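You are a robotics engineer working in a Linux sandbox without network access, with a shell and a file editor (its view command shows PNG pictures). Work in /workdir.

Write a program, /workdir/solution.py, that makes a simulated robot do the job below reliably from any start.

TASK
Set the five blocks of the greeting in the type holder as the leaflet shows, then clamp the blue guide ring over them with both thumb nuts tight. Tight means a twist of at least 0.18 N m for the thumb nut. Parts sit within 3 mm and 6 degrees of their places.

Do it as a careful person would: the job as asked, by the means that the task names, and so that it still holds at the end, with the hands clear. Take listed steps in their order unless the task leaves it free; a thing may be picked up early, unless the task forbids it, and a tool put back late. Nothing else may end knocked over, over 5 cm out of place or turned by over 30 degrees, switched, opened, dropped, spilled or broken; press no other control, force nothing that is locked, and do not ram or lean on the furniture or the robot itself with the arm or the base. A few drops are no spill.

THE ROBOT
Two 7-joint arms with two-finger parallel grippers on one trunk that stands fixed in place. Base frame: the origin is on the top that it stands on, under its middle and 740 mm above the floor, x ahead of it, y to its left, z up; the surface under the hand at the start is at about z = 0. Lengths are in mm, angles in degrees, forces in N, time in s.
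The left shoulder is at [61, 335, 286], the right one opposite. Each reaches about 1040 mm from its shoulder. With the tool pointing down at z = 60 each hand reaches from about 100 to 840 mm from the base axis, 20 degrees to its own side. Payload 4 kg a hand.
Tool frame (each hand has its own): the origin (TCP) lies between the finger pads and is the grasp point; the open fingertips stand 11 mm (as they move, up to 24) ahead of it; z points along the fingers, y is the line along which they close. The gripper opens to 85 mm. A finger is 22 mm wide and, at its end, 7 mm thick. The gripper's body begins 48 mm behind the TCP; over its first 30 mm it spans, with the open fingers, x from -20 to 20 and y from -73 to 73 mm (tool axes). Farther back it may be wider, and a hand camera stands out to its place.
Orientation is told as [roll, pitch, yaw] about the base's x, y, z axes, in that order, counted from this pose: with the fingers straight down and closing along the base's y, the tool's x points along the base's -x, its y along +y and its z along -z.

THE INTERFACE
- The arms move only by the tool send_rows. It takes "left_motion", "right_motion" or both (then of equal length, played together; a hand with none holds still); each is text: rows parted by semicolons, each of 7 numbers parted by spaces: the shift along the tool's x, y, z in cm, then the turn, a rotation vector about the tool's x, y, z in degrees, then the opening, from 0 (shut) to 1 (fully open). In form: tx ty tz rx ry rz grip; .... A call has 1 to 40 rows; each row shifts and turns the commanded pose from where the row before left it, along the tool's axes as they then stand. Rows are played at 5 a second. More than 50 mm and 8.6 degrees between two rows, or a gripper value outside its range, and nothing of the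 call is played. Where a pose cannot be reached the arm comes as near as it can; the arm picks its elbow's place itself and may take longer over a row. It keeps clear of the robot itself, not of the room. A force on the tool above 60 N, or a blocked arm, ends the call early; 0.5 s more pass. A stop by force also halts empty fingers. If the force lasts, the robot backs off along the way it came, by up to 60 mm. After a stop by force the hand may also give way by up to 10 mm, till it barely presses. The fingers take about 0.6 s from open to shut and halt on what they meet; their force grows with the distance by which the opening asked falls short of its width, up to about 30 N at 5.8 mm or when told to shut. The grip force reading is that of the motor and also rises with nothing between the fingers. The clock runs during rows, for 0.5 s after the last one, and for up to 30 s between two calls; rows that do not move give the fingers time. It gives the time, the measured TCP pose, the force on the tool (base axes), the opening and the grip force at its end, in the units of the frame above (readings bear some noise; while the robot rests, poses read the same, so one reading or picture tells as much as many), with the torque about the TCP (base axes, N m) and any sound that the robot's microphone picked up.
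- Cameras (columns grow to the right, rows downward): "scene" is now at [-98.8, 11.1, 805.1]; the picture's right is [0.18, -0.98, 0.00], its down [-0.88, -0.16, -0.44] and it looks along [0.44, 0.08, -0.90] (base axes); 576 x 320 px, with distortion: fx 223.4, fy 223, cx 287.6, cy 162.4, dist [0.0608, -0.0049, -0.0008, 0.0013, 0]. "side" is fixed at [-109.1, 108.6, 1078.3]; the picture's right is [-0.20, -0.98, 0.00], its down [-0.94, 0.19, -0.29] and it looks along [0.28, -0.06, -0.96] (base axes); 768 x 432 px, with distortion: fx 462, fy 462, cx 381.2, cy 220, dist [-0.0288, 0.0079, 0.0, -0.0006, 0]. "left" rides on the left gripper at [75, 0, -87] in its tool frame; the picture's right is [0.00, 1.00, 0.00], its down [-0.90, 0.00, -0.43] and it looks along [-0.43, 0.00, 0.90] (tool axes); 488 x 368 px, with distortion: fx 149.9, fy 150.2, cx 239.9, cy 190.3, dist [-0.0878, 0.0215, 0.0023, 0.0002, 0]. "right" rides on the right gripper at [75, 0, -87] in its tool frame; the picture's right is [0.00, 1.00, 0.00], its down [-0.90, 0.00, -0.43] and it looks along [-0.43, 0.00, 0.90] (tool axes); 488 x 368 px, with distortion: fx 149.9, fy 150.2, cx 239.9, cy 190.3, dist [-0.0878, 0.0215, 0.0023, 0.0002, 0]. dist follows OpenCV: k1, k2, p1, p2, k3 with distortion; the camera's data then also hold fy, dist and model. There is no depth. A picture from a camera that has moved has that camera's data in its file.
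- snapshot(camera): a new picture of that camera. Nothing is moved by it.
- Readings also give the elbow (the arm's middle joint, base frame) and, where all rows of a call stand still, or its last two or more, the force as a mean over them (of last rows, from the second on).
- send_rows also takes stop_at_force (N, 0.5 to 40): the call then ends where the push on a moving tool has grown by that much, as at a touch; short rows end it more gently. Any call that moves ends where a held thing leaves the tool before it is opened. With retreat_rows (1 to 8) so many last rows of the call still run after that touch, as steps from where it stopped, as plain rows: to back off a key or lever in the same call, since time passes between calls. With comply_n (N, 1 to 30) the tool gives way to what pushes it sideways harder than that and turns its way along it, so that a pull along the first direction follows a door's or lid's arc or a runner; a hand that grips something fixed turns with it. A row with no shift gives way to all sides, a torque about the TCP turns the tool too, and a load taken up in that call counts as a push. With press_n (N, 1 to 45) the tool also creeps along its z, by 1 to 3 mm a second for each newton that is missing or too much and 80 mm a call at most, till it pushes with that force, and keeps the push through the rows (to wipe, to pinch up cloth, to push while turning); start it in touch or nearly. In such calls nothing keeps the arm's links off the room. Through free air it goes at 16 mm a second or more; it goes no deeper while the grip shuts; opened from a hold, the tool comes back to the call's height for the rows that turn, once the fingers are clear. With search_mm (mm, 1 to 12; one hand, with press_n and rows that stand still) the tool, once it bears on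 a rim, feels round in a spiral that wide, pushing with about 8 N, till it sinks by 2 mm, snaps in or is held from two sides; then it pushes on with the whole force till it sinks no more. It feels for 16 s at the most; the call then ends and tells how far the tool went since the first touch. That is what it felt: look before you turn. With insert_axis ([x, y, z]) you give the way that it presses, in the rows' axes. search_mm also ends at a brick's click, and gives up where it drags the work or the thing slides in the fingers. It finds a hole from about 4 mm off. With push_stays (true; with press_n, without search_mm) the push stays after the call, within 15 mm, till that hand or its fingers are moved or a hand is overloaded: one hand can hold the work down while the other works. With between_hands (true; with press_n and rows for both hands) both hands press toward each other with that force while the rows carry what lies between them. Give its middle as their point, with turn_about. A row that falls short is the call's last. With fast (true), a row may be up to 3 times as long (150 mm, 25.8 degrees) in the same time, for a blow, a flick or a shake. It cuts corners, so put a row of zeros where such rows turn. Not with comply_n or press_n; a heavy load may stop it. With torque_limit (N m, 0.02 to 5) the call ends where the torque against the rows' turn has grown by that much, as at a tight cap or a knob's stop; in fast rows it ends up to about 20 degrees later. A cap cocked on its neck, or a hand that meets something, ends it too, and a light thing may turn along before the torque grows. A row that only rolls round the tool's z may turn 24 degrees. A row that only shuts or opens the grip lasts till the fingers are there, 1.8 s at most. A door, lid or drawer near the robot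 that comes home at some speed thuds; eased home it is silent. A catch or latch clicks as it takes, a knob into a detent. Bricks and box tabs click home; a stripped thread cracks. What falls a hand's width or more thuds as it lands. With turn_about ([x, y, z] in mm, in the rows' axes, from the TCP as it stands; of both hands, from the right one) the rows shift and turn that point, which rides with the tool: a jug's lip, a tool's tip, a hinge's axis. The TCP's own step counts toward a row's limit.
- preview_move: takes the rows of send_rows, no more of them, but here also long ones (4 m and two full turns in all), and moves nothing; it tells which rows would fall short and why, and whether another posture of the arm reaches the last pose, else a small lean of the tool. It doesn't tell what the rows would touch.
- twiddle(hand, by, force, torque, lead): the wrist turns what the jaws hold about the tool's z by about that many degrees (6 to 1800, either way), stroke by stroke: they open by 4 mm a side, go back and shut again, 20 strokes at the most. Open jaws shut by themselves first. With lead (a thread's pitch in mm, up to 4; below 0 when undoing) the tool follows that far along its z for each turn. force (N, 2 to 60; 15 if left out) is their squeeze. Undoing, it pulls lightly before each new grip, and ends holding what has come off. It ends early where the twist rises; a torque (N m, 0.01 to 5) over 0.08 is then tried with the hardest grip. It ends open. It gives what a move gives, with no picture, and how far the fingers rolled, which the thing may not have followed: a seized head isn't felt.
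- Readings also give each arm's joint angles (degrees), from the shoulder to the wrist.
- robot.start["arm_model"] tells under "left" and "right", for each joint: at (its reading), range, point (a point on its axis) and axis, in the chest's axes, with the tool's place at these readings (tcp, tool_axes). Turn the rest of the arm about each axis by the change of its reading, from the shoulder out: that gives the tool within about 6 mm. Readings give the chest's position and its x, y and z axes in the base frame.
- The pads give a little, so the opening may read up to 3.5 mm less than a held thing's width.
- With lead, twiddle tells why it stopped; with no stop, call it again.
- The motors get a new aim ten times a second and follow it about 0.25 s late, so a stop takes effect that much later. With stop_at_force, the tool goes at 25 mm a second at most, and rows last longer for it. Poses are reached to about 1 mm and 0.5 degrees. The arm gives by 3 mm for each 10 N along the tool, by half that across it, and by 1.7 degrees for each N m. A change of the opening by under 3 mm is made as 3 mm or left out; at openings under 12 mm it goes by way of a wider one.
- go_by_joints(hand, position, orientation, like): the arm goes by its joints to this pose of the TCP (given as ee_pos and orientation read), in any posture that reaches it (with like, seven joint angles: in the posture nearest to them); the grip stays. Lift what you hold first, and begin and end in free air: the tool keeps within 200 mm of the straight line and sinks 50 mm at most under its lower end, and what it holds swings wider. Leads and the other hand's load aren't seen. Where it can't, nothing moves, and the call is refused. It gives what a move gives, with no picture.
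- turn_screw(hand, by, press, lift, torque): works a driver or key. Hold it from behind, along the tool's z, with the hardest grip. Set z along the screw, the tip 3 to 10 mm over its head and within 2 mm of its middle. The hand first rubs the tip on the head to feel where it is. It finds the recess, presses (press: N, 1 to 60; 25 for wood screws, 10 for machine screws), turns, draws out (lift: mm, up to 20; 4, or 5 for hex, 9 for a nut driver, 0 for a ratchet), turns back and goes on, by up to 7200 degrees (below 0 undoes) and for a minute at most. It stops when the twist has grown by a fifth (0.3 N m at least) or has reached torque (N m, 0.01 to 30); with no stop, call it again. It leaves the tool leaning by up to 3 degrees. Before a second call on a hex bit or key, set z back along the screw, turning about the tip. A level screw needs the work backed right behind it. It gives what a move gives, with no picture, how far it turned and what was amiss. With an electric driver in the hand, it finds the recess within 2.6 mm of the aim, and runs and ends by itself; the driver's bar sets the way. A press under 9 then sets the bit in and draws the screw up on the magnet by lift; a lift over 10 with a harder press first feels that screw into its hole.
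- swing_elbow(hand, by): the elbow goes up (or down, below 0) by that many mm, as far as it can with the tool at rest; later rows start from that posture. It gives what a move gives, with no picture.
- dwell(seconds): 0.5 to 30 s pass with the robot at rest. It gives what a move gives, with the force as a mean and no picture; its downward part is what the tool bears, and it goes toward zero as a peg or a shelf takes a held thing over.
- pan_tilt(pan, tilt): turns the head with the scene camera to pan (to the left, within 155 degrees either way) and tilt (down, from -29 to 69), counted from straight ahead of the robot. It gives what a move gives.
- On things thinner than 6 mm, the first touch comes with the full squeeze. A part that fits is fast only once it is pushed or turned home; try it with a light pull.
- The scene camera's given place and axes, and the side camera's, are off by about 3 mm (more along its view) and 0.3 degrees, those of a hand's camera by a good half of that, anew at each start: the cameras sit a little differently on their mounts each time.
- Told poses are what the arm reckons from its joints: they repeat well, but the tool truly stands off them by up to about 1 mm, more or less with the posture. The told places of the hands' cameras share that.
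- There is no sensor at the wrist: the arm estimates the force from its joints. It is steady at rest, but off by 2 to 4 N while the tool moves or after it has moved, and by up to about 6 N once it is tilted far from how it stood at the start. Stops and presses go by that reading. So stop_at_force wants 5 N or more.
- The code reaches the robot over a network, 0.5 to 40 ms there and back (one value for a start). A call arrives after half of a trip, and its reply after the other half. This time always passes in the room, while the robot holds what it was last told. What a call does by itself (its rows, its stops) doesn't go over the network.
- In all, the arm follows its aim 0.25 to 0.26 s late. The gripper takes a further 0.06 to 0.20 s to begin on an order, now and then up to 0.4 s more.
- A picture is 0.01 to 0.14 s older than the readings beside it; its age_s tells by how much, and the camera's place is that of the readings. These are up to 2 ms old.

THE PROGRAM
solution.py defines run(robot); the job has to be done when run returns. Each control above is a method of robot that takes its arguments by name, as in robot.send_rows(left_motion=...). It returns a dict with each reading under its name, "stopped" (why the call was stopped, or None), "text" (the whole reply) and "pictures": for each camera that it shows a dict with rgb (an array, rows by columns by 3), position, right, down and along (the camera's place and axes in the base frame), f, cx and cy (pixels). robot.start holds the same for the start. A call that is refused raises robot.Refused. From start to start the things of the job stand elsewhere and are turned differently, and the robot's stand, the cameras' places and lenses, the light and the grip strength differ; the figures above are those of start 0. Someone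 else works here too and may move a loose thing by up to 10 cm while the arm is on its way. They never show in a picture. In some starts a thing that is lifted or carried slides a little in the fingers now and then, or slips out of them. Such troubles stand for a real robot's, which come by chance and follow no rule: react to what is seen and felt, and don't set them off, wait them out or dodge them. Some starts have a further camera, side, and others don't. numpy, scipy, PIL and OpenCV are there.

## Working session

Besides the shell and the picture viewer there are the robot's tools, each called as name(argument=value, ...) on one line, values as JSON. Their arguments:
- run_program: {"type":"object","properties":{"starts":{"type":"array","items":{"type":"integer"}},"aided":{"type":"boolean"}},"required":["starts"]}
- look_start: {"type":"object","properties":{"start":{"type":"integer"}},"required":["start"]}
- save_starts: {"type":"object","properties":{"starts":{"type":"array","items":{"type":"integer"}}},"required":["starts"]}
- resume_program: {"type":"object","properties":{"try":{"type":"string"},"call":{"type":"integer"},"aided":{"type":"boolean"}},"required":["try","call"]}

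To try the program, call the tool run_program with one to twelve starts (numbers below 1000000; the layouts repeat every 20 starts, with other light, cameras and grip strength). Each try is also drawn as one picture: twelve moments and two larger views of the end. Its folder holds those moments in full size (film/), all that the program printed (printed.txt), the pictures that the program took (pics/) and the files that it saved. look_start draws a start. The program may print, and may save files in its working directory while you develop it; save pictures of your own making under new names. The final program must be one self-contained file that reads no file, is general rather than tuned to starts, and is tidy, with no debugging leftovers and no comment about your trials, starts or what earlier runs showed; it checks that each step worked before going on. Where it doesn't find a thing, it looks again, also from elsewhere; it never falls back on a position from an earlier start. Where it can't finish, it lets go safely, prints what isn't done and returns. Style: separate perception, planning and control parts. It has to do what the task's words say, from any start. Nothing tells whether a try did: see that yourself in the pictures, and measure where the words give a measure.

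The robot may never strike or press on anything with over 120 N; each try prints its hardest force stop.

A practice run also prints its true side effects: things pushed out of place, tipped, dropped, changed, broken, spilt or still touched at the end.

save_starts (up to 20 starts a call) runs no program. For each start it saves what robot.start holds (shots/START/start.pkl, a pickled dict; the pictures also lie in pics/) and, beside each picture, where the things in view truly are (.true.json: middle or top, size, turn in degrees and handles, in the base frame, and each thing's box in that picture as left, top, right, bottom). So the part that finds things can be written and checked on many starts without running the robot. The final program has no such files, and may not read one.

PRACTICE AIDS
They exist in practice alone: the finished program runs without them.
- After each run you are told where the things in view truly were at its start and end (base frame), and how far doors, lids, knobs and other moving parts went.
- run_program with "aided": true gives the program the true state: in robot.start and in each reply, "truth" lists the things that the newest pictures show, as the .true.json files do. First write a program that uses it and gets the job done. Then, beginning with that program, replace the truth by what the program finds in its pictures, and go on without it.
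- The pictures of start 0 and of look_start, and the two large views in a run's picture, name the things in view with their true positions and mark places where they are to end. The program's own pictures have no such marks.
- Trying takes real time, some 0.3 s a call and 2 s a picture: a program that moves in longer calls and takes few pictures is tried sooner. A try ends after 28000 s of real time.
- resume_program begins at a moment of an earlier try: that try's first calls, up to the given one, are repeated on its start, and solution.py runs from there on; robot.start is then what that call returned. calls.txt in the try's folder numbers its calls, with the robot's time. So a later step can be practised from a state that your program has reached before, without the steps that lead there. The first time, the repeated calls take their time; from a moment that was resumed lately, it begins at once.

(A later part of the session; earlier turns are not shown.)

```bash
cd /workdir; cat src/e_world.py
```

```text
# ======================================================================================
# Perception: what is known to be where
# ======================================================================================

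CLOSE_RANGE = 235.0         # from farther than this a small thing is noted but not told apart
GOOD_MISFIT, SURE_MISFIT = 0.15, 0.09
SEAT_TOLERANCE = 2.2
RING_FREEDOM = np.array([30.0, 30.0, 10.0, 3.0, 3.0, 30.0])
REST_POINTS = np.array([(x, y, REST_TOP) for x in (26, -26) for y in range(-45, 46, 5)], float)
HALF_TURN = Pose.level((0, 0, 0), 180.0)


@dataclass(eq=False)
class Thing:
    kind: str               # a block's name, "nut", "ring", "rest", "holder" or "unknown"
    pose: Pose
    view: View = None       # the close view that the pose was last measured in; without one the thing is only a hint
    radius: float = 0.0     # of an unknown thing
    sureness: float = 0.0   # that a block's print is read the right way up; of other things, that they are there
    placed: bool = False
    astray: bool = False    # it may lie anyhow, so that one picture doesn't tell its pose
    visits: int = 0

    def doubt(self):
        self.view, self.placed, self.astray, self.visits = None, False, True, 0


def reading_sureness(view, name, pose, misfit):
    """How much better a block fits this way round than the other; below zero if it fits worse."""
    return 2 * np.log(fit_standing(view, name, pose @ HALF_TURN, (True,))[1] / misfit)


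def identify(view, island):
    """(kind, pose, misfit) of the upright block or nut that best explains an island or a part of it."""
    found = []
    centre = view.on_level(island.pixels.mean(0), BLOCK_HEIGHT)
    for likeness, name, pose in glyph_guesses(view, centre, island.radius)[:2]:
        if likeness > 0.65:
            found.append((name, *fit_standing(view, name, pose)))
    brass = island.pixels[(view.masks["brass"][island.pixels[:, 1], island.pixels[:, 0]] > 0.5) | (island.radius < 20)]
    if len(brass) > 25:
        pose = Pose(view.on_level(brass.mean(0), NUT_HEIGHT - 3) - UP * (NUT_HEIGHT / 2 - 3))
        found.append(("nut", *fit_standing(view, "nut", pose, (False, False, True))))
    note("identify", island.centre.round(), int(island.area), [(k, round(m, 3)) for k, _, m in found])  #dbg
    return min(found, key=lambda f: f[2], default=(None, None, 1.0))


def is_close(view, point, extra=0.0):
    """Whether a hand's camera looks down on a point from near by."""
    sight = point - view.camera.p
    return view.tool is not None and np.linalg.norm(sight) < CLOSE_RANGE + extra and apart(point, view.camera.p) < extra - 1.15 * sight[2]


def level_at(pose, z):
    return Pose.level((*pose.p[:2], z), pose.yaw)


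def rest_shown(view, pose):
    """How much wood a picture shows in the place of a ring's rest that stands under this pose."""
    return view.mask_at("warm", level_at(pose, 0.0)(REST_POINTS)).mean()


def level_ring(view, pose):
    """For a ring that lies about level on the table or on its rest, the exact pose; else None."""
    z = RING_THICK + REST_TOP * (pose.p[2] > (10.0 if rest_shown(view, pose) > 0.3 else 14.0))
    slack = 8.0 if view.camera is view.told else 3.5
    return level_at(pose, z) if pose.tilt < 3.5 and abs(pose.p[2] - z) < slack else None


def upper_face(kind):
    if kind == "ring":
        return RING_POINTS
    return corners(kind)[corners(kind)[:, 2] > 0] * [0.7, 0.7, 1.0]


def is_gone(view, thing):
    """Whether the picture shows bare table in the place of a small thing."""
    if np.linalg.norm(thing.pose.p - view.camera.p) > (400 if view.tool else 1400):
        return False
    spread = 5.0 if thing.kind != "unknown" and view.tool else 14.0
    points = thing.pose.p + np.array([(x, y, 0) for x in (-1, -0.5, 0, 0.5, 1) for y in (-1, -0.5, 0, 0.5, 1)]) * spread
    return view.mask_at("table", points).min() > 0.5


def has_left(views, thing):
    """Whether the pictures show neither a part's upper face nor another part over it."""
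    points = thing.pose(upper_face(thing.kind))
    shown = np.concatenate([view.mask_at("print", points)[view.sees(points)] for view in views])
    return shown.size > 0 and shown.mean() < 0.85


def sits_at(views, kind, pose):
    """Whether the pictures show a block or the ring in just this pose."""
    if kind == "ring":
        found = fit_ring(views, pose, RING_FREEDOM)
        return found is not None and np.linalg.norm(pose.step_to(found) / [1, 1, 1, 1.3, 1.3, 1.3]) < SEAT_TOLERANCE
    marks = [find_mark(view, kind, pose, 4.0) for view in views if view.sees(pose(upper_face(kind))).all()]
    note("sits", kind, [(round(likeness, 2), shift[:2].round(1).tolist()) for likeness, shift in marks])  #dbg
    return bool(marks) and all(likeness > 0.65 and np.linalg.norm(shift) < SEAT_TOLERANCE for likeness, shift in marks)


class World:
    """The things on the table, kept up to date by every picture that it is shown."""

    def __init__(self, leaflet):
        self.leaflet = leaflet
        self.things = []
        self.shunned = []       # tool poses in which taking a thing has not worked
        self.table = np.zeros(table_map(20.0).shape[:2], bool)

    def all(self, kind, placed=False):
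        return [t for t in self.things if t.kind == kind and t.placed == placed]

    def one(self, kind, placed=False):
        return next(iter(self.all(kind, placed)), None)

    @property
    def holder(self):
        return self.one("holder")

    @property
    def to_do(self):
        return list((Counter(PARTS) - Counter(t.kind for t in self.things if t.placed)).elements())

    @property
    def missing(self):
        """The kinds of the things that are not accounted for."""
        return list((Counter(("holder", *PARTS)) - Counter(t.kind for t in self.things if t.placed or t.view)).elements())

    @property
    def fallen(self):
        """Strays that have not been measured yet."""
        return [t for t in self.things if t.astray and t.view is None]

    @property
    def is_clamped(self):
        return self.one("nut", placed=True) is not None

    def forget(self, things):
        self.things = [t for t in self.things if t not in things]

    def replace(self, thing):
        self.forget([t for t in self.things if t.kind == thing.kind])
        self.things.append(thing)

    def on_table(self, points, margin):
        """Whether points lie well inside the hull of the table that has been seen, and not behind the leaflet's foot."""
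        sides = ConvexHull(table_map(20.0)[self.table][:, :2]).equations
        along, behind, _ = np.moveaxis(self.leaflet.inverse()(points), -1, 0)
        inside = (np.asarray(points)[..., :2] @ sides[:, :2].T + sides[:, 2]).max(-1) < -margin
        return inside & ((behind < 0) | (np.abs(along) > LEAFLET_WIDTH / 2 + 0.6 * behind))

    def observe_table(self, view):
        self.table |= ndimage.binary_opening(view.mask_at("table", table_map(20.0)) > 0.9, np.ones((3, 3)))

    def observe(self, view, held=None):
        self.observe_table(view)
        if view.tool is not None:
            self.observe_leaflet(view)
        self.observe_holder(view)
        if held != "ring" and not self.one("ring", placed=True):
            self.observe_ring(view)
        self.observe_small_things(view)

    def observe_leaflet(self, view):
        def foot(eye):
            edges = Edges.line((15 - LEAFLET_WIDTH / 2, 0, 0), (LEAFLET_WIDTH / 2 - 15, 0, 0), (0, -1, 0), PAPER, 5.0)
            return edges.only(np.linalg.norm(edges.points - eye, axis=1) < 300)

        if len(foot(self.leaflet.inverse()(view.camera.p)).points) > 30:
            fit = fit_edges([view], foot, self.leaflet, np.array([10.0, 10.0, 0.01, 0.01, 0.01, 1.0]))
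            if fit.share > 0.7 and fit.count > 25:
                self.leaflet = fit.pose

    def fit_holder(self, view, pose):
        shape = partial(holder_shape, ringed=bool(self.one("ring", placed=True)))
        fit = fit_edges([view.blinded(view.blind + view.masks["print"])], shape, level_at(pose, 0.0), ON_TABLE, (9, 5, 3, 1.5, 1.5))
        note("holder fit", ps(fit.pose), round(fit.share, 2), fit.count, round(fit.spread))  #dbg
        return fit

    def observe_holder(self, view):
        holder = self.holder
        if holder and is_close(view, holder.pose.p, 30.0) and view.sees(holder.pose(PLATE_POINTS)).sum() > 2:
            fit = self.fit_holder(view, holder.pose)
            if fit.is_sure:
                self.move_holder(fit.pose, view)
            if fit.share > 0.6 or fit.share > 0.4 and slide(fit.pose, holder.pose) < 1.5:
                return
            holder.view, holder.sureness = None, 0.0
        elif holder and view.mask_at("table", holder.pose(PLATE_POINTS)).mean() > 0.45:
            holder.view, holder.sureness = None, 0.0
        elif holder and holder.view:
            return
        for guess, score in guess_holder(view):
            fit = self.fit_holder(view, guess) if is_close(view, guess.p, 30.0) else None
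            sure = fit is not None and fit.is_sure
            elsewhere = holder is None or apart(guess.p, holder.pose.p) > 12 and score > holder.sureness
            if sure or elsewhere and score > 1.33:
                if holder is None:
                    self.things.append(Thing("holder", guess))
                self.move_holder(fit.pose if sure else guess, view if sure else None, score)
                return

    def move_holder(self, pose, view, sureness=0.0):
        """The holder keeps the way round that it had, and what is in it goes along."""
        holder = self.holder
        if abs(wrap(pose.yaw - holder.pose.yaw)) > 90:
            pose = pose @ HALF_TURN
        for thing in self.things:
            if thing.placed:
                thing.pose = pose @ holder.pose.inverse() @ thing.pose
        holder.pose, holder.view, holder.sureness, holder.visits = pose, view, sureness, 0

    def observe_ring(self, view):
        ring = self.one("ring")
        guesses = [guess for guess in guess_ring(view, REST_TOP + RING_THICK) if self.on_table(guess.p, 30.0)]
        if ring and ring.astray:
            if ring.view is None and guesses and apart(ring.pose.p, guesses[0].p) > 60:
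                ring.pose = guesses[0]
            return
        shown = ring is not None and view.sees(ring.pose(RING_POINTS)).mean() > 0.6
        if shown and view.mask_at("table", ring.pose(RING_POINTS)).mean() > 0.5:
            self.forget([ring])
            ring, shown = None, False
        for guess in ([ring.pose] if shown else []) + guesses:
            pose = is_close(view, guess.p, 30.0) and fit_ring([view], guess, RING_FREEDOM)
            pose = pose and level_ring(view, pose)
            if pose:
                self.move_ring(view, Thing("ring", pose, view))
                return
        if guesses and (ring is None or shown and view.mask_at("blue", ring.pose(RING_POINTS)).mean() < 0.5):
            self.move_ring(view, Thing("ring", guesses[0], visits=ring.visits if ring else 0))

    def move_ring(self, view, ring):
        """The rest is known from the ring that lies on it."""
        self.replace(ring)
        rest = self.one("rest")
        if rest is None or rest_shown(view, ring.pose) > max(rest_shown(view, rest.pose), 0.3):
            self.replace(Thing("rest", level_at(ring.pose, 0.0)))

    def observe_small_things(self, view):
        small = [t for t in self.things if t.kind in SMALL + ("unknown",)]
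        self.forget([t for t in small if not t.placed and t not in self.fallen and is_gone(view, t)])
        known = self.all("rest") + [t for t in self.things if t.kind in SMALL and (t.placed or (t.view if t.astray else self.track(view, t)))]
        for _ in range(3):
            count = len(known)
            for island in small_things(view, [points for thing in known for points in thing_hulls(thing, 1.15)]):
                if not self.on_table(island.centre, 15.0) or not island.whole:
                    continue
                kind, pose, misfit = identify(view, island) if is_close(view, island.centre) else (None, None, 1.0)
                if misfit < self.tolerated_misfit(kind):
                    known.append(self.add_part(view, kind, pose, misfit))
                elif view.tool is None or is_close(view, island.centre, 70.0):
                    self.add_unknown(view, island)
            if len(known) == count:
                break

    def tolerated_misfit(self, kind):
        """A find has to fit well if the thing is thought to be elsewhere, or if anything may lie anyhow.
        One picture doesn't tell whether a fallen nut is upside down."""
        if kind not in self.to_do or kind == "nut" and any(thing.kind == kind for thing in self.fallen):
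            return 0.0
        return GOOD_MISFIT if kind in self.missing and not self.fallen else SURE_MISFIT

    def track(self, view, thing):
        """Measure a known part anew where it was. Tells whether it is still there."""
        if not (is_close(view, thing.pose.p) and view.sees(thing.pose(corners(thing.kind)), 0.0).all()):
            return False
        pose, misfit = fit_standing(view, thing.kind, thing.pose)
        step = thing.pose.step_to(pose)
        note("track", thing.kind, step[[0, 1, 5]].round(1), round(misfit, 3))  #dbg
        if misfit > GOOD_MISFIT or np.linalg.norm(step[:3]) > 5 or abs(step[5]) > 6:
            return False
        self.update_part(view, thing, pose, misfit)
        return True

    @staticmethod
    def update_part(view, thing, pose, misfit):
        thing.pose, thing.view, thing.visits = pose, view, 0
        if thing.kind != "nut" and thing.sureness < 2:
            thing.sureness += reading_sureness(view, thing.kind, pose, misfit)
            note("sureness", thing.kind, round(thing.sureness, 2))  #dbg
            if thing.sureness < 0:
                thing.pose, thing.sureness = pose @ HALF_TURN, -thing.sureness

    def add_part(self, view, kind, pose, misfit):
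        thing = Thing(kind, pose)
        self.update_part(view, thing, pose, misfit)
        self.forget([t for t in self.things if t.kind in SMALL and not t.placed and thing_solids(thing)[0].distance(t.pose.p) < 5])
        self.forget([t for t in self.all("unknown") if apart(t.pose.p, pose.p) < 8 + half_size(kind)[0]])
        self.forget(self.all(kind) if kind != "nut" else [])
        self.things.append(thing)
        return thing

    def add_unknown(self, view, island):
        ring = self.one("ring")
        if ring and apart(ring.pose.p, island.centre) < 62 and not is_close(view, island.centre):
            return
        if self.holder and np.all(np.abs(self.holder.pose.inverse()(island.centre)[:2]) < np.array(PLATE) / 2):
            return
        parts = view.shadow([t.pose(corners(t.kind) * 1.3) for t in self.things if t.kind in SMALL])
        if parts[island.pixels[:, 1], island.pixels[:, 0]].mean() > 0.6:
            return
        thing = next((t for t in self.all("unknown") if apart(t.pose.p, island.centre) < 22), None)
        if thing is None:
            self.things.append(Thing("unknown", Pose(island.centre), radius=min(island.radius, 30.0), sureness=island.shore))
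            return
        if is_close(view, island.centre):
            thing.pose, thing.radius = Pose(island.centre), min(island.radius, 30.0)
        thing.sureness += island.shore

    def check_placed(self, views):
        """Doubt the parts in the holder that the pictures don't show in their seats."""
        for thing in self.things:
            if thing.placed and not sits_at(views, thing.kind, thing.pose):
                thing.doubt()

    def free_covered_seats(self):
        """The middle row and the ring have to come off again if a part that goes in before them is not in its seat."""
        for thing in self.things:
            if thing.placed and thing.kind in ("lovely", "ring") and set(self.to_do) & set(PARTS[:PARTS.index(thing.kind)]):
                thing.placed, thing.astray, thing.view = False, True, self.holder.view

    def sort_out(self, views, centre):
        """Account for the missing parts round a point, from pictures taken on all sides of it."""
        near = [t for t in self.things if t.kind in PARTS + ("unknown",) and apart(t.pose.p, centre) < STRAY_RANGE]
        for thing in near:
            measured = thing.view or thing.placed and not self.is_clamped
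            lost = thing.kind in SMALL and not thing.placed and thing.view not in views and apart(thing.pose.p, centre) < STRAY_RANGE / 2
            if measured and (thing.astray or lost or has_left(views, thing)):
                thing.doubt()
        while thing := self.find_seated(views) or self.find_stray(views, centre):
            hints = [t for t in self.all(thing.kind) + self.all("unknown") if t.view is None]
            self.forget([t for t in hints if t in near or t.astray or t.kind == thing.kind != "nut"])
            self.things.append(thing)
            note("found", thing.kind, ps(thing.pose), thing.placed, thing.astray)  #dbg
        for thing in self.things:
            if thing.astray and thing.view is views[0] and apart(thing.pose.p, centre) > STRAY_RANGE / 2:
                thing.doubt()

    def find_seated(self, views):
        """A missing block, or the ring, that sits where it belongs; or None."""
        for kind in self.missing if self.holder and self.holder.view in views else ():
            if kind in SEATS and sits_at(views, kind, self.holder.pose @ SEATS[kind]):
                return Thing(kind, self.holder.pose @ SEATS[kind], placed=True)
        return None

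    def find_stray(self, views, centre):
        """The missing part that explains most of what no known thing does, or None."""
        known = [t for t in self.things if t.view or t.placed or t.kind in ("holder", "rest")]
        results = {kind: StraySearch(views, kind, centre, known, self.on_table).run() for kind in dict.fromkeys(self.missing) if kind != "holder"}
        if not any(results.values()):
            return None
        kind = max(filter(results.get, results), key=lambda k: results[k][0])
        pose = results[kind][1]
        if kind == "ring":
            pose = fit_ring(views, pose, RING_FREEDOM) or pose
            level = level_ring(views[0], pose)
            return Thing(kind, level or pose, views[0], astray=level is None)
        standing = level_at(pose, half_size(kind)[2])
        if pose.tilt < 5 and abs(pose.p[2] - standing.p[2]) < 2.5:
            for thing in (Thing(kind, standing), Thing(kind, standing @ HALF_TURN)):
                if self.track(views[0], thing):
                    return thing
        return Thing(kind, pose, views[0], astray=True)
```

```bash
cd /workdir; cat src/a_base.py src/d_stray.py
```

```text
"""Set a greeting in a type holder, lay the guide ring over it and screw down both thumb nuts.

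The file has four parts: what is known of the things and the robot, perception, planning and
control. Lengths are in mm, angles in degrees, forces in N; places are in the base frame.
"""
import copy
import itertools
import re
from collections import Counter
from dataclasses import dataclass, replace
from functools import cached_property, lru_cache, partial

import cv2
import numpy as np
from scipy import ndimage
from scipy.spatial import ConvexHull, cKDTree
from scipy.spatial.transform import Rotation
from scipy.special import ndtr

# ======================================================================================
# The things and the robot
# ======================================================================================

PLATE = (156.0, 92.0)           # the holder's plate; its long side is the holder's x
PLATE_TOP = 15.0
POCKET, POCKET_FLOOR = (54.9, 42.9), 6.0
POCKET_PLAY = 0.45              # between the set type and each wall of the pocket
STUD_X, STUD_TOP = 60.0, 44.0
COLLAR_RADIUS, COLLAR_TOP = 12.0, 25.0

BLOCK_WIDTH, BLOCK_HEIGHT = 14.0, 23.0
BLOCK_LENGTH = {"a": 18.0, "have": 36.0, "heart": 23.0, "day": 31.0, "lovely": 54.0}
SLOTS = {"a": (-18.0, 14.0), "have": (9.0, 14.0), "heart": (-15.5, -14.0), "day": (11.5, -14.0), "lovely": (0.0, 0.0)}    # in the leaflet's order

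RING_OUTER, RING_INNER, RING_THICK = 45.0, 35.0, 6.0
TAB_END, TAB_WIDTH, HOLE_RADIUS = 74.0, 28.0, 3.2
REST_TOP = 12.0
REST_BARS = [(np.array([x, 0.0, 6.0]), np.array(half)) for x, half in ((26, (4.0, 50.0, 6.0)), (-26, (4.0, 50.0, 6.0)), (0, (26.0, 7.0, 6.0)))]

NUT_RADIUS, NUT_HEIGHT, NUT_HEAD, NUT_NECK, NUT_BORE = 12.9, 15.0, 8.5, 7.0, 3.25
THREAD_PITCH = 1.0

SMALL = (*BLOCK_LENGTH, "nut")
PARTS = (*SLOTS, "ring", "nut", "nut")

ARM_AXIS = {"left": np.array([60.0, 330.0]), "right": np.array([60.0, -330.0])}
SHOULDER_Z, WRIST_TO_TCP = 286.0, 309.5
FULL_OPENING = 85.0
CAMERA_AT = np.array([75.0, 0.0, -87.0])
TOOL_DOWN = np.diag([-1.0, 1.0, -1.0])
UP = np.array([0.0, 0.0, 1.0])
CORNER_SIGNS = np.array(list(itertools.product((-1.0, 1.0), repeat=3)))


def wrap(angle, period=360.0):
    return (angle + period / 2) % period - period / 2


def heading(angle):
    return np.array([np.cos(np.radians(angle)), np.sin(np.radians(angle)), 0.0])


def bearing(vector):
    return float(np.degrees(np.arctan2(vector[1], vector[0])))


def turn(vector):
    """Rotation matrix of a rotation vector."""
    return cv2.Rodrigues(np.radians(np.asarray(vector, float)))[0]


def turn_vector(matrix):
    return Rotation.from_matrix(matrix).as_rotvec(degrees=True)


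def apart(a, b):
    """Distance of two points as seen from above."""
    return float(np.hypot(a[0] - b[0], a[1] - b[1]))


def spaced(half, step):
    """The middles of equal pieces, each about a step long, from -half to half."""
    count = max(1, round(2 * half / step))
    return (np.arange(count) + 0.5) * 2 * half / count - half


class Pose:
    """A rigid placement: origin p, and axes as the columns of R."""

    def __init__(self, p=(0.0, 0.0, 0.0), R=None):
        self.p = np.array(p, float)
        self.R = np.eye(3) if R is None else np.array(R, float)

    @staticmethod
    def level(p, yaw):
        return Pose(p, turn(UP * yaw))

    @staticmethod
    def tool(p, yaw, lean=(0.0, 0.0, 0.0)):
        """A tool that points down, then leans by a level rotation vector."""
        return Pose(p, turn(lean) @ turn(UP * yaw) @ TOOL_DOWN)

    def __matmul__(self, other):
        return Pose(self.p + self.R @ other.p, self.R @ other.R)

    def __call__(self, points):
        return np.asarray(points, float) @ self.R.T + self.p

    def inverse(self):
        return Pose(-self.R.T @ self.p, self.R.T)

    def shifted(self, by):
        return Pose(self.p + by, self.R)

    def nudged(self, step):
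        """Shifted by step[:3] and turned about the own origin by step[3:], in the parent's axes."""
        return Pose(self.p + step[:3], turn(step[3:]) @ self.R)

    def step_to(self, other):
        return np.r_[other.p - self.p, turn_vector(other.R @ self.R.T)]

    @property
    def yaw(self):
        return bearing(self.R[:, 0])

    @property
    def tilt(self):
        return float(np.degrees(np.arccos(np.clip(self.R[2, 2], -1, 1))))

    def yaw_and_lean(self):
        """The arguments that Pose.tool makes this orientation from."""
        axis = np.cross(-UP, self.R[:, 2])
        size = np.linalg.norm(axis)
        lean = axis / max(size, 1e-9) * np.degrees(np.arctan2(size, -self.R[2, 2]))
        return bearing((turn(-lean) @ self.R @ TOOL_DOWN)[:, 0]), lean


def slide(a, b):
    """How far two poses differ; a degree counts as half a millimetre."""
    return np.linalg.norm(a.step_to(b) / [1, 1, 1, 2, 2, 2])


SEATS = {kind: Pose((*slot, POCKET_FLOOR + BLOCK_HEIGHT / 2)) for kind, slot in SLOTS.items()}       # in the holder's frame
SEATS["ring"] = Pose(UP * (COLLAR_TOP + RING_THICK))


def half_size(kind):
    """Half the extent of a block or nut. Their origins are in their middles; a block's x is its length, its z the printed face."""
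    if kind == "nut":
        return np.array([NUT_RADIUS, NUT_RADIUS, NUT_HEIGHT / 2])
    return np.array([BLOCK_LENGTH[kind], BLOCK_WIDTH, BLOCK_HEIGHT]) / 2


def corners(kind):
    """Points whose hull is the outline of a block or nut."""
    if kind == "nut":
        return np.array([heading(a) + UP * s for a in range(0, 360, 20) for s in (1, -1)]) * half_size(kind)
    return CORNER_SIGNS * half_size(kind)


def hulls(kind):
    """Point sets whose hulls cover a block, a nut or the ring. The ring's origin is in its upper face."""
    if kind != "ring":
        return [corners(kind)]
    disc = [RING_OUTER * heading(a) - UP * z for a in range(0, 360, 20) for z in (0, RING_THICK)]
    return [np.array(disc), (CORNER_SIGNS - UP) * [TAB_END, TAB_WIDTH / 2, RING_THICK / 2]]


class Solid:
    """A box, or with rounding an upright cylinder; a hollow in it; and the margin that is kept from it."""

    def __init__(self, pose, half, rounding=0.0, margin=0.0, hollow=None):
        self.pose, self.half, self.rounding, self.margin, self.hollow = pose, np.array(half, float), rounding, margin, hollow

    @staticmethod
    def rod(a, b, radius, margin=2.5):
        a, b = np.array(a, float), np.array(b, float)
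        along = Rotation.align_vectors([b - a], [UP])[0].as_matrix()
        return Solid(Pose((a + b) / 2, along), (0, 0, np.linalg.norm(b - a) / 2), radius, margin)

    def distance(self, points):
        x, y, z = np.moveaxis(np.abs((points - self.pose.p) @ self.pose.R) - self.half, -1, 0)
        flat = np.hypot(np.maximum(x, 0), np.maximum(y, 0)) + np.minimum(np.maximum(x, y), 0) - self.rounding
        distance = np.hypot(np.maximum(flat, 0), np.maximum(z, 0)) + np.minimum(np.maximum(flat, z), 0)
        if self.hollow:
            distance = np.maximum(distance, -self.hollow.distance(points))
        return distance - self.margin


def thing_solids(thing, margin=0.0):
    pose = thing.pose
    if thing.kind in BLOCK_LENGTH:
        return [Solid(pose, half_size(thing.kind), 0.0, margin)]
    if thing.kind == "nut":
        return [Solid(pose, (0, 0, NUT_HEIGHT / 2), NUT_RADIUS, margin)]
    if thing.kind == "ring":
        middle = pose @ Pose(-UP * RING_THICK / 2)
        bore = Solid(middle, (0, 0, 100), RING_INNER)
        return [Solid(middle, (0, 0, RING_THICK / 2), RING_OUTER, margin, bore),
                Solid(middle, (TAB_END, TAB_WIDTH / 2, RING_THICK / 2), 0.0, margin, bore)]
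    if thing.kind == "rest":
        return [Solid(pose @ Pose(centre), half, 0.0, margin) for centre, half in REST_BARS]
    if thing.kind == "holder":
        pocket = Solid(pose @ Pose(UP * (POCKET_FLOOR + 100)), (POCKET[0] / 2, POCKET[1] / 2, 100))
        plate = Solid(pose @ Pose(UP * PLATE_TOP / 2), (PLATE[0] / 2, PLATE[1] / 2, PLATE_TOP / 2), 0.0, 0.4 * margin, pocket)
        return [plate] + [Solid(pose @ Pose((x, 0, top / 2)), (0, 0, top / 2), radius, margin)
                          for x in (STUD_X, -STUD_X) for radius, top in ((COLLAR_RADIUS, COLLAR_TOP), (3.0, STUD_TOP))]
    return [Solid(Pose((*pose.p[:2], 12.0)), (0, 0, 12.0), 0.8 * thing.radius, margin)]


def finger_reach(opening):
    """How far the fingertips stand ahead of the TCP."""
    return -32.6 + np.sqrt(57.0 ** 2 - (opening / 2 - 5.8) ** 2)


# ======================================================================================
# Perception: a thing that has fallen and may lie anyhow, from pictures taken all round it
# ======================================================================================

STRAY_RANGE = 90.0          # how far from the point that the pictures aim at it is looked for
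QUARTER_TURNS = [(0, 0, 0), (180, 0, 0), (90, 0, 0), (0, 90, 0)]


def box_skin(half, step):
    rows = []
    for axis, sign in FACES:
        points = list(itertools.product(*([sign * h] if i == axis else spaced(h, step) for i, h in enumerate(half))))
        normal = np.eye(3)[axis] * sign * 4 * np.prod(half) / half[axis] / len(points)
        rows += [np.r_[point, normal] for point in points]
    return np.array(rows)


def turned_skin(profile, step):
    """The profile is a list of (radius, height) that has the outside on its left."""
    rows = []
    for a, b in itertools.pairwise(np.array(profile)):
        shares = spaced(0.5, step / np.linalg.norm(b - a)) + 0.5
        for radius, z in a + np.outer(shares, b - a):
            angles = spaced(180.0, np.degrees(step / radius))
            out, up = (b - a)[::-1] * [-1, 1] * 2 * np.pi * radius / len(shares) / len(angles)
            rows += [np.r_[radius * heading(angle) + z * UP, out * heading(angle) + up * UP] for angle in angles]
    return np.array(rows)


@lru_cache(maxsize=None)
def skin(kind):
    """Points spread over a thing, and their outward normals, each as long as the area that it stands for."""
    if kind == "ring":
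        tab = box_skin(np.array([TAB_END - RING_OUTER, TAB_WIDTH, RING_THICK]) / 2, 5.0)
        rows = [tab + [s * (TAB_END + RING_OUTER) / 2, 0, -RING_THICK / 2, 0, 0, 0] for s in (1, -1)]
        profile = [(RING_INNER, -RING_THICK), (RING_INNER, 0), (RING_OUTER, 0), (RING_OUTER, -RING_THICK), (RING_INNER, -RING_THICK)]
        rows = np.vstack(rows + [turned_skin(profile, 5.0)])
    elif kind == "nut":
        top, shoulder = NUT_HEIGHT / 2, NUT_HEIGHT / 2 - NUT_HEAD
        rows = turned_skin([(NUT_BORE, top), (NUT_RADIUS, top), (NUT_RADIUS, shoulder), (NUT_NECK, shoulder), (NUT_NECK, -top), (NUT_BORE, -top)], 2.6)
    else:
        rows = box_skin(half_size(kind), 2.5 + BLOCK_LENGTH[kind] / 60)
    return rows[:, :3], rows[:, 3:]


def colour_of(kind):
    return "blue" if kind == "ring" else "warm"


def thing_hulls(thing, growth=1.0):
    """Point sets whose hulls cover a wooden, brass or blue thing."""
    if thing.kind == "rest":
        return [thing.pose(centre + CORNER_SIGNS * (half + 25 * (growth - 1))) for centre, half in REST_BARS]
    return [thing.pose(points * growth) for points in hulls(thing.kind)]


class Relief:
    """The height of the known things round a point. They are made a little slimmer, so that a stray may lean on them."""

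    def __init__(self, centre, things):
        self.step, line, levels = 1.5, spaced(2 * STRAY_RANGE, 1.5), np.arange(1.0, 70.0)
        self.corner = centre[:2] + line[0]
        grid = np.stack(np.meshgrid(line, line, indexing="ij"), -1) + centre[:2]
        self.heights = np.zeros(grid.shape[:2])
        for solid in (solid for thing in things for solid in thing_solids(thing)):
            near = np.linalg.norm(grid - solid.pose.p[:2], axis=-1) < np.linalg.norm(solid.half) + solid.rounding
            columns = np.pad(grid[near], ((0, 0), (0, 1)))[:, None] + np.outer(levels, UP)
            self.heights[near] = np.maximum(self.heights[near], ((solid.distance(columns) < -0.9) * (levels + 1)).max(1))

    def gap(self, points):
        """How high points are above it."""
        cells = np.clip(np.round((points[..., :2] - self.corner) / self.step).astype(int), 0, len(self.heights) - 1)
        return points[..., 2] - self.heights[cells[..., 0], cells[..., 1]]


class Witness:
    """What one picture says of a stray: 1 where its colour shows and no known thing explains that, -1 where it doesn't show."""

    def __init__(self, view, kind, things, relief, on_table):
        self.view, colour = view, colour_of(kind)
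        rays = view.rays(np.moveaxis(np.indices(view.blind.shape)[::-1], 0, -1))
        slopes = rays / np.minimum(rays[..., 2:], -1e-3)
        floor = np.zeros(view.blind.shape)
        for z in np.arange(1.0, 48.0, 2.0):
            floor[relief.gap(view.camera.p + slopes * (z - view.camera.p[2])) < 0] = z
        alike = [points for t in things if t.kind != "holder" and colour_of(t.kind) == colour for points in thing_hulls(t, 1.06)]
        on_wood = np.where(view.masks["brass"], 0.6, -0.3) if kind == "nut" else 0.0
        before_table = on_table(view.camera.p - slopes * view.camera.p[2], 0.0)
        says = np.where(view.masks[colour], np.where(view.shadow(alike), on_wood, before_table), -1.0)
        says *= view.sees(view.camera.p + slopes * (15.0 - view.camera.p[2]))
        self.maps = np.dstack([cv2.GaussianBlur(says, (0, 0), 1.0), floor, inkiness(view.rgb)]).astype(np.float32)

    def at(self, points):
        """For rows of points: what it says of them, whether no known thing hides them, and their inkiness."""
        pixels = self.view.project(points).astype(np.float32)
        says, floor, ink = np.moveaxis(cv2.remap(self.maps, pixels, None, cv2.INTER_LINEAR), -1, 0)
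        open_to_it = points[..., 2] > floor - 2.0
        return says * open_to_it, open_to_it, ink


class StraySearch:
    """Finds the pose in which a thing covers most of its unexplained colour and least of any other, while it rests on something."""

    def __init__(self, views, kind, centre, things, on_table):
        self.kind, self.centre = kind, centre
        self.relief = Relief(centre, things)
        self.witnesses = [Witness(view, kind, things, self.relief, on_table) for view in views]
        self.points, self.normals = skin(kind)
        self.section = np.linalg.norm(self.normals, axis=1).sum() / 4
        self.random = np.random.default_rng(0)

    def placed(self, p, R):
        return p[:, None] + self.points @ R.transpose(0, 2, 1)

    def areas(self, p, R):
        """For each pose, witness and point of the skin: the area that it shows, times what the witness says."""
        points, areas = self.placed(p, R), []
        for witness in self.witnesses:
            sight = np.einsum("ni,nij->nj", witness.view.camera.p - p, R)
            facing = np.maximum(sight / np.linalg.norm(sight, axis=1, keepdims=True) @ self.normals.T, 0)
            areas.append(facing * witness.at(points)[0] / len(self.witnesses))
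        return np.stack(areas, 1)

    def rate(self, p, R):
        gap = self.relief.gap(self.placed(p, R)).min(1)
        return self.areas(p, R).sum((1, 2)) / self.section - 0.05 * np.maximum(np.abs(gap - 0.5) - 1.0, 0)

    def rested(self, p, R):
        return p - np.outer(self.relief.gap(self.placed(p, R)).min(1), UP)

    def seeds(self):
        """Points that show the unexplained colour from all sides."""
        points = self.centre * [1, 1, 0] + self.random.uniform((-STRAY_RANGE, -STRAY_RANGE, 0), (STRAY_RANGE, STRAY_RANGE, 55), (300, 300, 3))
        says = np.array([witness.at(points)[0] for witness in self.witnesses])
        return points[(says.mean(0) > 0.3) & (says.min(0) > -0.4) & (self.relief.gap(points) > 0)]

    def climb(self, seeds, R, may_tilt):
        """Let many poses improve by ever smaller random steps, and keep ever fewer of them. Gives the best score and pose."""
        inner = self.random.choice(self.points, len(R)) * (1.0 if self.kind == "ring" else self.random.random((len(R), 1)))
        p = self.rested(self.random.choice(seeds, len(R)) - np.einsum("nij,nj->ni", R, inner), R)
        scores = self.rate(p, R)
        ways = np.r_[1, 1, 1, np.array([may_tilt, may_tilt, 1]) * 70 / np.linalg.norm(self.points, axis=1).max()]
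        for size, count in ((6, 120), (4, 60), (3, 30), (2, 16), (1.4, 10), (0.9, 6), (0.5, 3)):
            keep = np.argsort(-scores)[:count]
            p, R, scores = p[keep], R[keep], scores[keep]
            for _ in range(5):
                parents = np.tile(np.arange(count), max(5, 120 // count))
                steps = self.random.normal(size=(len(parents), 6)) * ways * size * (self.random.random((len(parents), 6)) < 0.6)
                new_R = np.vstack([R, Rotation.from_rotvec(steps[:, 3:], degrees=True).as_matrix() @ R[parents]])
                new_p = np.vstack([p, p[parents] + steps[:, :3]])
                new_scores = np.r_[scores, self.rate(new_p[count:], new_R[count:])]
                best = new_scores.reshape(-1, count).argmax(0) * count + np.arange(count)
                p, R, scores = new_p[best], new_R[best], new_scores[best]
        best = scores.argmax()
        return scores[best], Pose(p[best], R[best])

    def run(self, count=2500):
        """The area that the stray explains and its pose, or None. A pose flat on a face is preferred."""
        seeds = self.seeds()
        if len(seeds) < 12:
            return None
        yaws = Rotation.from_rotvec(np.outer(self.random.uniform(0, 360, count), UP), degrees=True)
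        faces = Rotation.from_rotvec(self.random.choice(QUARTER_TURNS[:1] if self.kind == "ring" else QUARTER_TURNS, count), degrees=True)
        tilts = Rotation.from_rotvec(self.random.normal(size=(count, 3)) * (14 if self.kind == "ring" else 40), degrees=True)
        flat_score, flat = self.climb(seeds, (yaws * faces).as_matrix(), False)
        score, pose = self.climb(seeds, (tilts * yaws * faces).as_matrix(), True)
        note("stray", self.kind, len(seeds), "flat %.3f" % flat_score, ps(flat), "free %.3f" % score, ps(pose))  #dbg
        if flat_score > score - 0.025:
            score, pose = flat_score, Pose(self.rested(flat.p[None], flat.R[None])[0], flat.R)
        areas = self.areas(pose.p[None], pose.R[None])
        note("stray purity %.2f" % (areas.sum() / np.abs(areas).sum()))  #dbg
        if score < 0.15 or areas.sum() < 0.72 * np.abs(areas).sum():
            return None
        return score * self.section, self.print_up(pose) if self.kind in BLOCK_LENGTH else pose

    def print_up(self, pose):
        """Of the poses in which a block takes up the same room, the one that has the print where ink shows, or else out of sight."""
        half = half_size(self.kind)
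        middle = np.array([[(x, y, half[2]) for x in spaced(4.0, 1.0) for y in spaced(3.0, 1.0)]])

        def ink_shown(option):
            total = 0.0
            for witness in self.witnesses:
                sight = witness.view.camera.p - option(UP * half[2])
                says, open_to_it, ink = witness.at(option(middle))
                weight = max(option.R[:, 2] @ sight / np.linalg.norm(sight) - 0.2, 0.0)
                total += weight * np.mean(open_to_it * (says > -0.2) * (np.minimum(ink, 0.2) - 0.045))
            note("ink", ps(option), round(total, 3))  #dbg
            return total

        turns = [(0, 0, 0), (0, 180, 0)] + ([(0, 90, 0), (0, -90, 0)] if half[0] == half[2] else [])
        return max((pose @ Pose(R=turn(vector)) for vector in turns), key=ink_shown)
```

```bash
cd /workdir; sed -n 235,440p runs/022_start24/printed.txt | cut -c1-200
```

```text
   [218] in hand ring None
   [222] view [283. 440.  79.]
   [222] holder fit [334.27 446.15   0.34] yaw 139.87 tilt 0.03 0.78 97 29
   [222] track nut [ 0.7 -1.4  0. ] 0.1
   [222] ring fit [307.69 469.01  60.42] yaw 139.38 tilt 1.48 0.98 90 24 16 16.0
   [222] in hand ring [-0.01  0.77  0.58  0.67 -0.62  0.4 ]
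   [226] settle [ 0.21 -0.1  -0.1   0.03  0.3   0.28]
   [227] view [311. 418.  72.]
   [227] ring fit [335.4  447.25  53.42] yaw 139.58 tilt 1.32 1.0 92 24 16 16.0
   [227] in hand ring [-0.03 -0.14 -0.02 -0.33 -0.27 -0.02]
   [229] peck [0. 0.] [ 0.5 -0.  16.4  0.2 -0.3 -0.3]
   [232] peck [0.6 0. ] [ 1.3 -0.7 15.7  0.2 -0.3 -0.3]
   [236] peck [-0.6  0. ] [-0.2  0.2  4.1  0.3 -0.3  0. ]
   [239] wiggle [0.6 0. ] [-0.3 -0.7  5.4  0.2 -0.5  0.4]
   [242] wiggle [-0.6  0. ] [-0.2 -0.2  5.5  0.2 -0.5  0. ]
   [245] wiggle [0.  0.6] [-0.5 -0.7  5.3  0.2 -0.5  0.1]
   [248] wiggle [-0.  -0.6] [ 0.1  0.1  5.4  0.2 -0.5  0. ]
   [251] wiggle [0.8 0.8] [-0.7 -1.4  5.7  0.3 -0.6  0.3]
   [254] wiggle [0.  1.2] [-0.7 -1.   5.9  0.1 -0.3  0. ]
   [257] wiggle [-0.8  0.8] [-0.7 -0.7  6.2  0.3 -0.4 -0.1]
   [260] wiggle [-1.2  0. ] [-0.7 -0.4  6.2  0.3 -0.4 -0.1]
   [263] wiggle [-0.8 -0.8] [ 0.2  0.4  5.8  0.3 -0.4 -0.1]
Trying again: the ring does not go down over the blocks
== checkpoint 263 ['ring'] real 725
   [268] view [420. 567.  79.]
   [271] set down ring 0.4
   [273] hint holder [334. 446.   0.] 0 0.0 False
   [277] view [302. 433.  64.]
   [277] holder fit [334.31 446.62   0.05] yaw 139.81 tilt 0.03 0.96 188 34
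   [277] track nut [ 0.3  0.9 -0. ] 0.063
   [277] hint ring [401. 599.   6.] 0 0.0 False
   [280] view [374. 577.  65.]
   [280] ring fit [401.16 600.52   6.42] yaw -151.69 tilt 0.48 0.99 196 25 32 32.0
   [286] hint unknown [260. 392.  12.] 0 2.0 False
   [291] view [242. 387.  67.]
   [291] holder fit [334.2  446.13   0.18] yaw 139.94 tilt 0.02 0.91 103 24
   [291] identify [257. 390.  12.] 672 [('a', 0.295), ('nut', 0.061)]
   [294] view [303. 434.  65.]
   [294] holder fit [334.45 446.67  -0.09] yaw 139.79 tilt 0.01 0.96 191 34
   [294] track nut [0.7 0.8 0. ] 0.063
   [297] view [327. 454.  65.]
   [297] holder fit [333.8  446.73  -0.11] yaw 139.86 tilt 0.04 0.98 151 35
   [297] ring fit [401.23 600.27   6.27] yaw -151.64 tilt 0.63 0.99 152 26 32 32.0
   [297] track nut [-1.2  0.5  0. ] 0.067
   [297] sits a [(0.99, [-0.4, -0.2]), (0.96, [0.0, 0.1])]
   [297] sits have [(0.97, [-0.6, 0.2]), (0.97, [0.2, 0.4])]
   [297] sits heart [(0.98, [-1.1, -0.8]), (0.97, [-0.6, -0.6])]
   [297] sits day [(0.96, [-0.4, -0.8]), (0.96, [0.0, -0.7])]
   [297] sits lovely [(0.94, [-0.5, -0.7]), (0.95, [0.1, -0.3])]
== checkpoint 297 ['ring'] real 798
   [297] move ring left True False 0 from [401.23 600.27   6.  ] yaw -151.64 tilt 0.00 to [333.81 446.72  30.89] yaw 139.86 tilt 0.04 tool [382.65 634.68  25.5 ] yaw 28.36 tilt 180.00 11.2
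   [301] view [383. 637.  79.]
   [301] ring fit [401.1  600.82   6.41] yaw -151.76 tilt 0.50 0.98 125 29 16 16.0
   [304] grip ring 11.3 [ 0.3  0.6 -0.4  0.1 -0.2  0.3]
   [305] ring fit [402.57 602.09   6.39] yaw -149.29 tilt 0.72 0.96 87 25 16 16.0
   [305] in hand ring [ 1.    0.91  0.03 -0.17 -0.33 -2.27]
   [309] view [336. 501.  80.]
   [309] holder fit [334.24 446.83   0.3 ] yaw 139.79 tilt 0.02 0.86 103 28
   [309] track nut [ 0.6 -0.9 -0. ] 0.071
   [309] ring fit [309.86 471.51  60.6 ] yaw 139.88 tilt 1.19 0.98 89 25 16 16.0
   [309] in hand ring [ 0.17 -0.33 -0.04 -0.82  0.32  0.07]
   [311] settle [-0.01  0.04 -0.24  0.18  0.34 -0.21]
   [312] view [361. 477.  73.]
   [312] ring fit [335.33 447.37  53.44] yaw 139.73 tilt 1.18 0.99 90 25 16 16.0
   [312] in hand ring [-0.03  0.09 -0.18  0.16 -0.87  0.25]
   [314] peck [0. 0.] [-0.2  0.2  8.3 -0.5 -0.2  0.2]
   [317] wiggle [0.6 0. ] [ 0.1 -0.1  3.8 -0.1  0.2  0.3]
   [320] wiggle [-0.6  0. ] [-0.3  0.5  5.1  0.   0.   0.1]
   [323] wiggle [0.  0.6] [-0.3 -0.1  4.5  0.   0.   0.1]
   [326] wiggle [-0.  -0.6] [0.2 0.5 5.3 0.  0.  0.1]
   [329] wiggle [0.8 0.8] [ 0.3 -0.7  4.5  0.   0.  -0.1]
   [332] wiggle [0.  1.2] [-0.4 -0.9  4.1  0.   0.3 -0.2]
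   [335] wiggle [-0.8  0.8] [-0.4  0.3  4.7 -0.  -0.2  0.2]
   [338] wiggle [-1.2  0. ] [-0.4  1.   4.8 -0.3  0.   0.4]
   [341] wiggle [-0.8 -0.8] [-0.1  1.2  5.4 -0.3 -0.1  0.2]
Trying again: the ring does not go down over the blocks
== checkpoint 341 ['ring'] real 913
   [346] view [442. 596.  80.]
   [348] set down ring -0.9
   [350] hint ring [461. 561.   6.] 0 0.0 False
   [354] view [431. 545.  65.]
   [354] ring fit [461.12 561.62   6.42] yaw -148.60 tilt 0.31 0.99 195 25 32 32.0
   [357] view [303. 435.  65.]
   [357] holder fit [334.14 446.85  -0.04] yaw 139.80 tilt 0.01 0.96 189 34
   [357] track nut [0.2 0.5 0. ] 0.065
   [360] view [336. 438.  66.]
   [360] holder fit [334.41 446.59  -0.27] yaw 139.92 tilt 0.01 0.94 111 22
   [360] track nut [-0.1 -0.9  0. ] 0.069
   [360] sits a [(0.99, [0.4, 0.3]), (0.97, [0.0, 0.3])]
   [360] sits have [(0.97, [0.4, 0.7]), (0.97, [0.1, 0.7])]
   [360] sits heart [(0.98, [-0.2, -0.3]), (0.98, [-0.7, -0.5])]
   [360] sits day [(0.94, [0.4, -0.4]), (0.96, [0.1, -0.7])]
   [360] sits lovely [(0.95, [0.4, -0.3]), (0.96, [0.1, -0.3])]
== checkpoint 360 ['ring'] real 957
   [360] move ring left True False 0 from [461.12 561.62   6.  ] yaw -148.60 tilt 0.00 to [334.4  446.59  30.73] yaw 139.92 tilt 0.01 tool [440.74 594.99  25.5 ] yaw 31.40 tilt 180.00 11.2
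   [364] view [441. 598.  79.]
   [364] ring fit [461.09 562.42   6.36] yaw -148.64 tilt 0.61 0.97 115 30 16 16.0
   [367] grip ring 11.3 [ 0.5  1.1  0.4 -0.1 -0.2  0.1]
   [368] ring fit [462.51 564.24   6.99] yaw -145.51 tilt 1.03 1.0 83 24 16 16.0
   [368] in hand ring [ 1.38  0.8  -0.68 -0.68  0.09 -3.05]
   [372] view [337. 501.  80.]
   [372] holder fit [334.31 446.88   0.37] yaw 139.76 tilt 0.02 0.88 105 27
   [372] track nut [ 0.1  0.3 -0. ] 0.067
   [372] ring fit [310.84 472.25  60.61] yaw 139.76 tilt 1.33 0.95 77 24 16 16.0
   [372] in hand ring [ 0.31 -0.41 -0.02 -0.95  0.29  0.26]
   [375] settle [ 0.12 -0.04  0.13 -0.27  0.08 -0.03]
   [376] view [362. 476.  74.]
   [376] ring fit [334.98 447.73  53.12] yaw 139.70 tilt 1.61 0.96 87 24 16 16.0
   [376] in hand ring [-0.16  0.27 -0.06  0.45 -0.83  0.08]
   [379] peck [0. 0.] [-0.   0.   4.6 -0.2 -0.   0.1]
   [382] wiggle [0.6 0. ] [ 0.4  0.8  5.4 -0.2  0.1  0.3]
   [385] wiggle [-0.6  0. ] [ 0.1  1.3  5.6 -0.4 -0.   0.4]
   [388] wiggle [0.  0.6] [-0.2  0.3  5.3 -0.   0.  -0.1]
   [391] wiggle [-0.  -0.6] [ 0.4  1.4  5.  -0.   0.3  0.3]
   [394] wiggle [0.8 0.8] [0.6 0.2 5.6 0.2 0.1 0.1]
   [397] wiggle [0.  1.2] [ 0.1  0.8  5.6 -0.   0.   0.1]
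   [400] wiggle [-0.8  0.8] [ 0.1  1.4  5.5 -0.2  0.2  0.4]
   [403] wiggle [-1.2  0. ] [-0.2  1.7  5.6 -0.2 -0.2  0.4]
   [406] wiggle [-0.8 -0.8] [ 0.4  2.   5.4 -0.4 -0.1  0.4]
Trying again: the ring does not go down over the blocks
== checkpoint 406 ['ring'] real 1078
   [411] view [442. 596.  80.]
   [413] set down ring -0.7
   [415] hint ring [459. 560.   6.] 0 0.0 False
   [419] view [428. 544.  66.]
   [419] ring fit [459.59 560.85   6.67] yaw -148.33 tilt 0.43 1.0 195 25 32 32.0
   [422] view [301. 434.  66.]
   [422] holder fit [334.33 446.97   0.05] yaw 139.79 tilt 0.02 0.95 190 34
   [422] track nut [0.2 0.5 0. ] 0.065
   [425] view [326. 455.  65.]
   [425] holder fit [333.94 446.88  -0.25] yaw 139.80 tilt 0.04 0.99 152 35
   [425] ring fit [459.54 560.89   6.09] yaw -148.14 tilt 0.40 1.0 140 23 32 32.0
   [425] track nut [-1.   0.7 -0. ] 0.069
   [425] sits a [(0.99, [-0.2, 0.2]), (0.93, [-0.1, 0.1])]
   [425] sits have [(0.97, [-0.2, 0.3]), (0.97, [0.1, 0.4])]
   [425] sits heart [(0.99, [-0.8, -0.7]), (0.97, [-0.5, -0.6])]
   [425] sits day [(0.95, [-0.2, -0.7]), (0.96, [0.0, -0.7])]
   [425] sits lovely [(0.94, [-0.2, -0.6]), (0.95, [0.2, -0.3])]
== checkpoint 425 ['ring'] real 1124
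   [425] move ring left True False 0 from [459.54 560.89   6.  ] yaw -148.14 tilt 0.00 to [333.95 446.87  30.75] yaw 139.80 tilt 0.04 tool [438.9 594.1  25.5] yaw 31.86 tilt 180.00 11.2
   [429] view [438. 596.  77.]
   [429] ring fit [459.55 561.29   6.26] yaw -148.48 tilt 0.32 0.98 124 29 16 16.0
   [433] grip ring 11.3 [-0.4  0.3 -0.2 -0.1 -0.2  0.1]
   [434] ring fit [459.68 561.81   6.29] yaw -147.62 tilt 0.43 0.99 91 25 16 16.0
   [434] in hand ring [-0.17  0.9   0.12  0.14  0.05 -0.78]
   [438] view [333. 501.  80.]
   [438] holder fit [334.04 446.81   0.14] yaw 139.90 tilt 0.02 0.88 107 29
   [438] identify [258. 390.  12.] 734 [('a', 0.146), ('nut', 0.069)]
   [438] ring fit [307.51 471.03  60.48] yaw 139.50 tilt 1.49 0.99 89 24 16 16.0
   [438] in hand ring [ 0.12 -0.37  0.12 -1.2  -0.07  0.35]
   [442] settle [-0.23  0.31 -0.25 -0.35  0.11 -0.23]
   [443] view [361. 477.  74.]
   [443] ring fit [335.2  447.2   53.34] yaw 140.02 tilt 1.96 0.98 89 24 16 16.0
   [443] in hand ring [-0.01  0.15 -0.38  0.39 -0.85  0.13]
   [447] peck [0. 0.] [ 0.3  0.2  3.9 -0.1 -0.1  0.1]
   [450] wiggle [0.6 0. ] [-0.2  0.4  4.4 -0.2 -0.1  0.1]
   [453] wiggle [-0.6  0. ] [-0.5  0.8  5.1 -0.2 -0.1  0.2]
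   [456] wiggle [0.  0.6] [-0.9 -0.   4.9 -0.1  0.1  0.1]
   [459] wiggle [-0.  -0.6] [-0.4  0.8  5.1 -0.2  0.1  0.2]
   [462] wiggle [0.8 0.8] [-0.8 -0.4  4.6 -0.1  0.1  0. ]
   [465] wiggle [0.  1.2] [-0.8 -0.5  4.8 -0.1  0.1  0. ]
   [468] wiggle [-0.8  0.8] [-0.8  0.5  5.8 -0.2  0.1  0.4]
   [471] wiggle [-1.2  0. ] [-0.5  1.   5.6 -0.3  0.   0.3]
   [474] wiggle [-0.8 -0.8] [-0.4  1.5  5.8 -0.5 -0.   0.4]
Trying again: the ring does not go down over the blocks
== checkpoint 474 ['ring'] real 1263
   [479] view [420. 616.  80.]
   [481] set down ring -1.3
   [483] hint ring [440. 581.   6.] 0 0.0 False
   [487] view [411. 563.  66.]
   [487] ring fit [439.93 582.42   6.95] yaw -149.36 tilt 0.68 0.98 193 25 32 32.0
   [491] hint unknown [260. 392.  12.] 0 2.0 False
   [494] view [243. 387.  68.]
   [494] holder fit [334.35 446.09   0.17] yaw 139.92 tilt 0.02 0.93 106 24
   [494] identify [257. 390.  12.] 668 [('a', 0.245), ('nut', 0.06)]
   [497] view [303. 434.  66.]
   [497] holder fit [334.21 446.66   0.1 ] yaw 139.79 tilt 0.03 0.93 184 34
   [497] track nut [0.2 0.6 0. ] 0.066
   [500] view [336. 436.  66.]
   [500] holder fit [334.46 446.56  -0.11] yaw 139.93 tilt 0.02 0.93 109 22
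   [500] track nut [-0.3 -0.6  0. ] 0.076
   [500] sits a [(0.99, [0.3, 0.4]), (0.98, [0.0, 0.2])]
   [500] sits have [(0.96, [0.3, 0.7]), (0.97, [0.1, 0.4])]
   [500] sits heart [(0.99, [-0.3, -0.3]), (0.98, [-0.6, -0.6])]
   [500] sits day [(0.96, [0.3, -0.3]), (0.96, [0.2, -0.7])]
   [500] sits lovely [(0.95, [0.3, -0.2]), (0.97, [0.2, -0.3])]
== checkpoint 500 ['ring'] real 1324
   [500] move ring left True False 0 from [439.93 582.42   6.  ] yaw -149.36 tilt 0.00 to [334.45 446.56  30.89] yaw 139.93 tilt 0.02 tool [420.   616.06  25.5 ] yaw 30.64 tilt 180.00 11.2
   [504] view [420. 617.  80.]
   [504] ring fit [439.91 582.56   6.45] yaw -149.42 tilt 0.53 1.0 128 28 16 16.0
   [508] grip ring 11.3 [ 1.2 -0.7  0.6 -0.2 -0.3 -0.4]
   [509] ring fit [441.76 582.22   6.23] yaw -147.45 tilt 0.60 0.99 91 25 16 16.0
   [509] in hand ring [ 0.71  0.89 -0.15  0.37 -0.13 -2.35]
   [513] view [337. 501.  81.]
   [513] holder fit [333.91 446.8    0.32] yaw 139.92 tilt 0.02 0.88 105 28
   [513] track nut [-0.   0.3 -0. ] 0.067
   [513] ring fit [310.97 471.16  60.37] yaw 139.78 tilt 1.47 0.93 84 24 16 16.0
   [513] in hand ring [ 0.05 -0.26  0.14 -0.99 -0.39  0.42]
   [517] settle [ 0.26 -0.2   0.22 -0.08 -0.13 -0.1 ]
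   [518] view [361. 478.  74.]
   [518] ring fit [334.42 447.81  53.21] yaw 140.04 tilt 1.68 0.95 86 24 16 16.0
   [518] in hand ring [ 0.01  0.09 -0.27  0.21 -0.1  -0.07]
   [520] peck [0. 0.] [ 0.2 -0.7 -1.  -0.1  0.2 -0.2]
== checkpoint 522 ['nut'] real 1381
   [526] view [311. 472.  65.]
   [526] holder fit [334.28 446.46  -0.21] yaw 139.91 tilt 0.02 0.96 76 42
```

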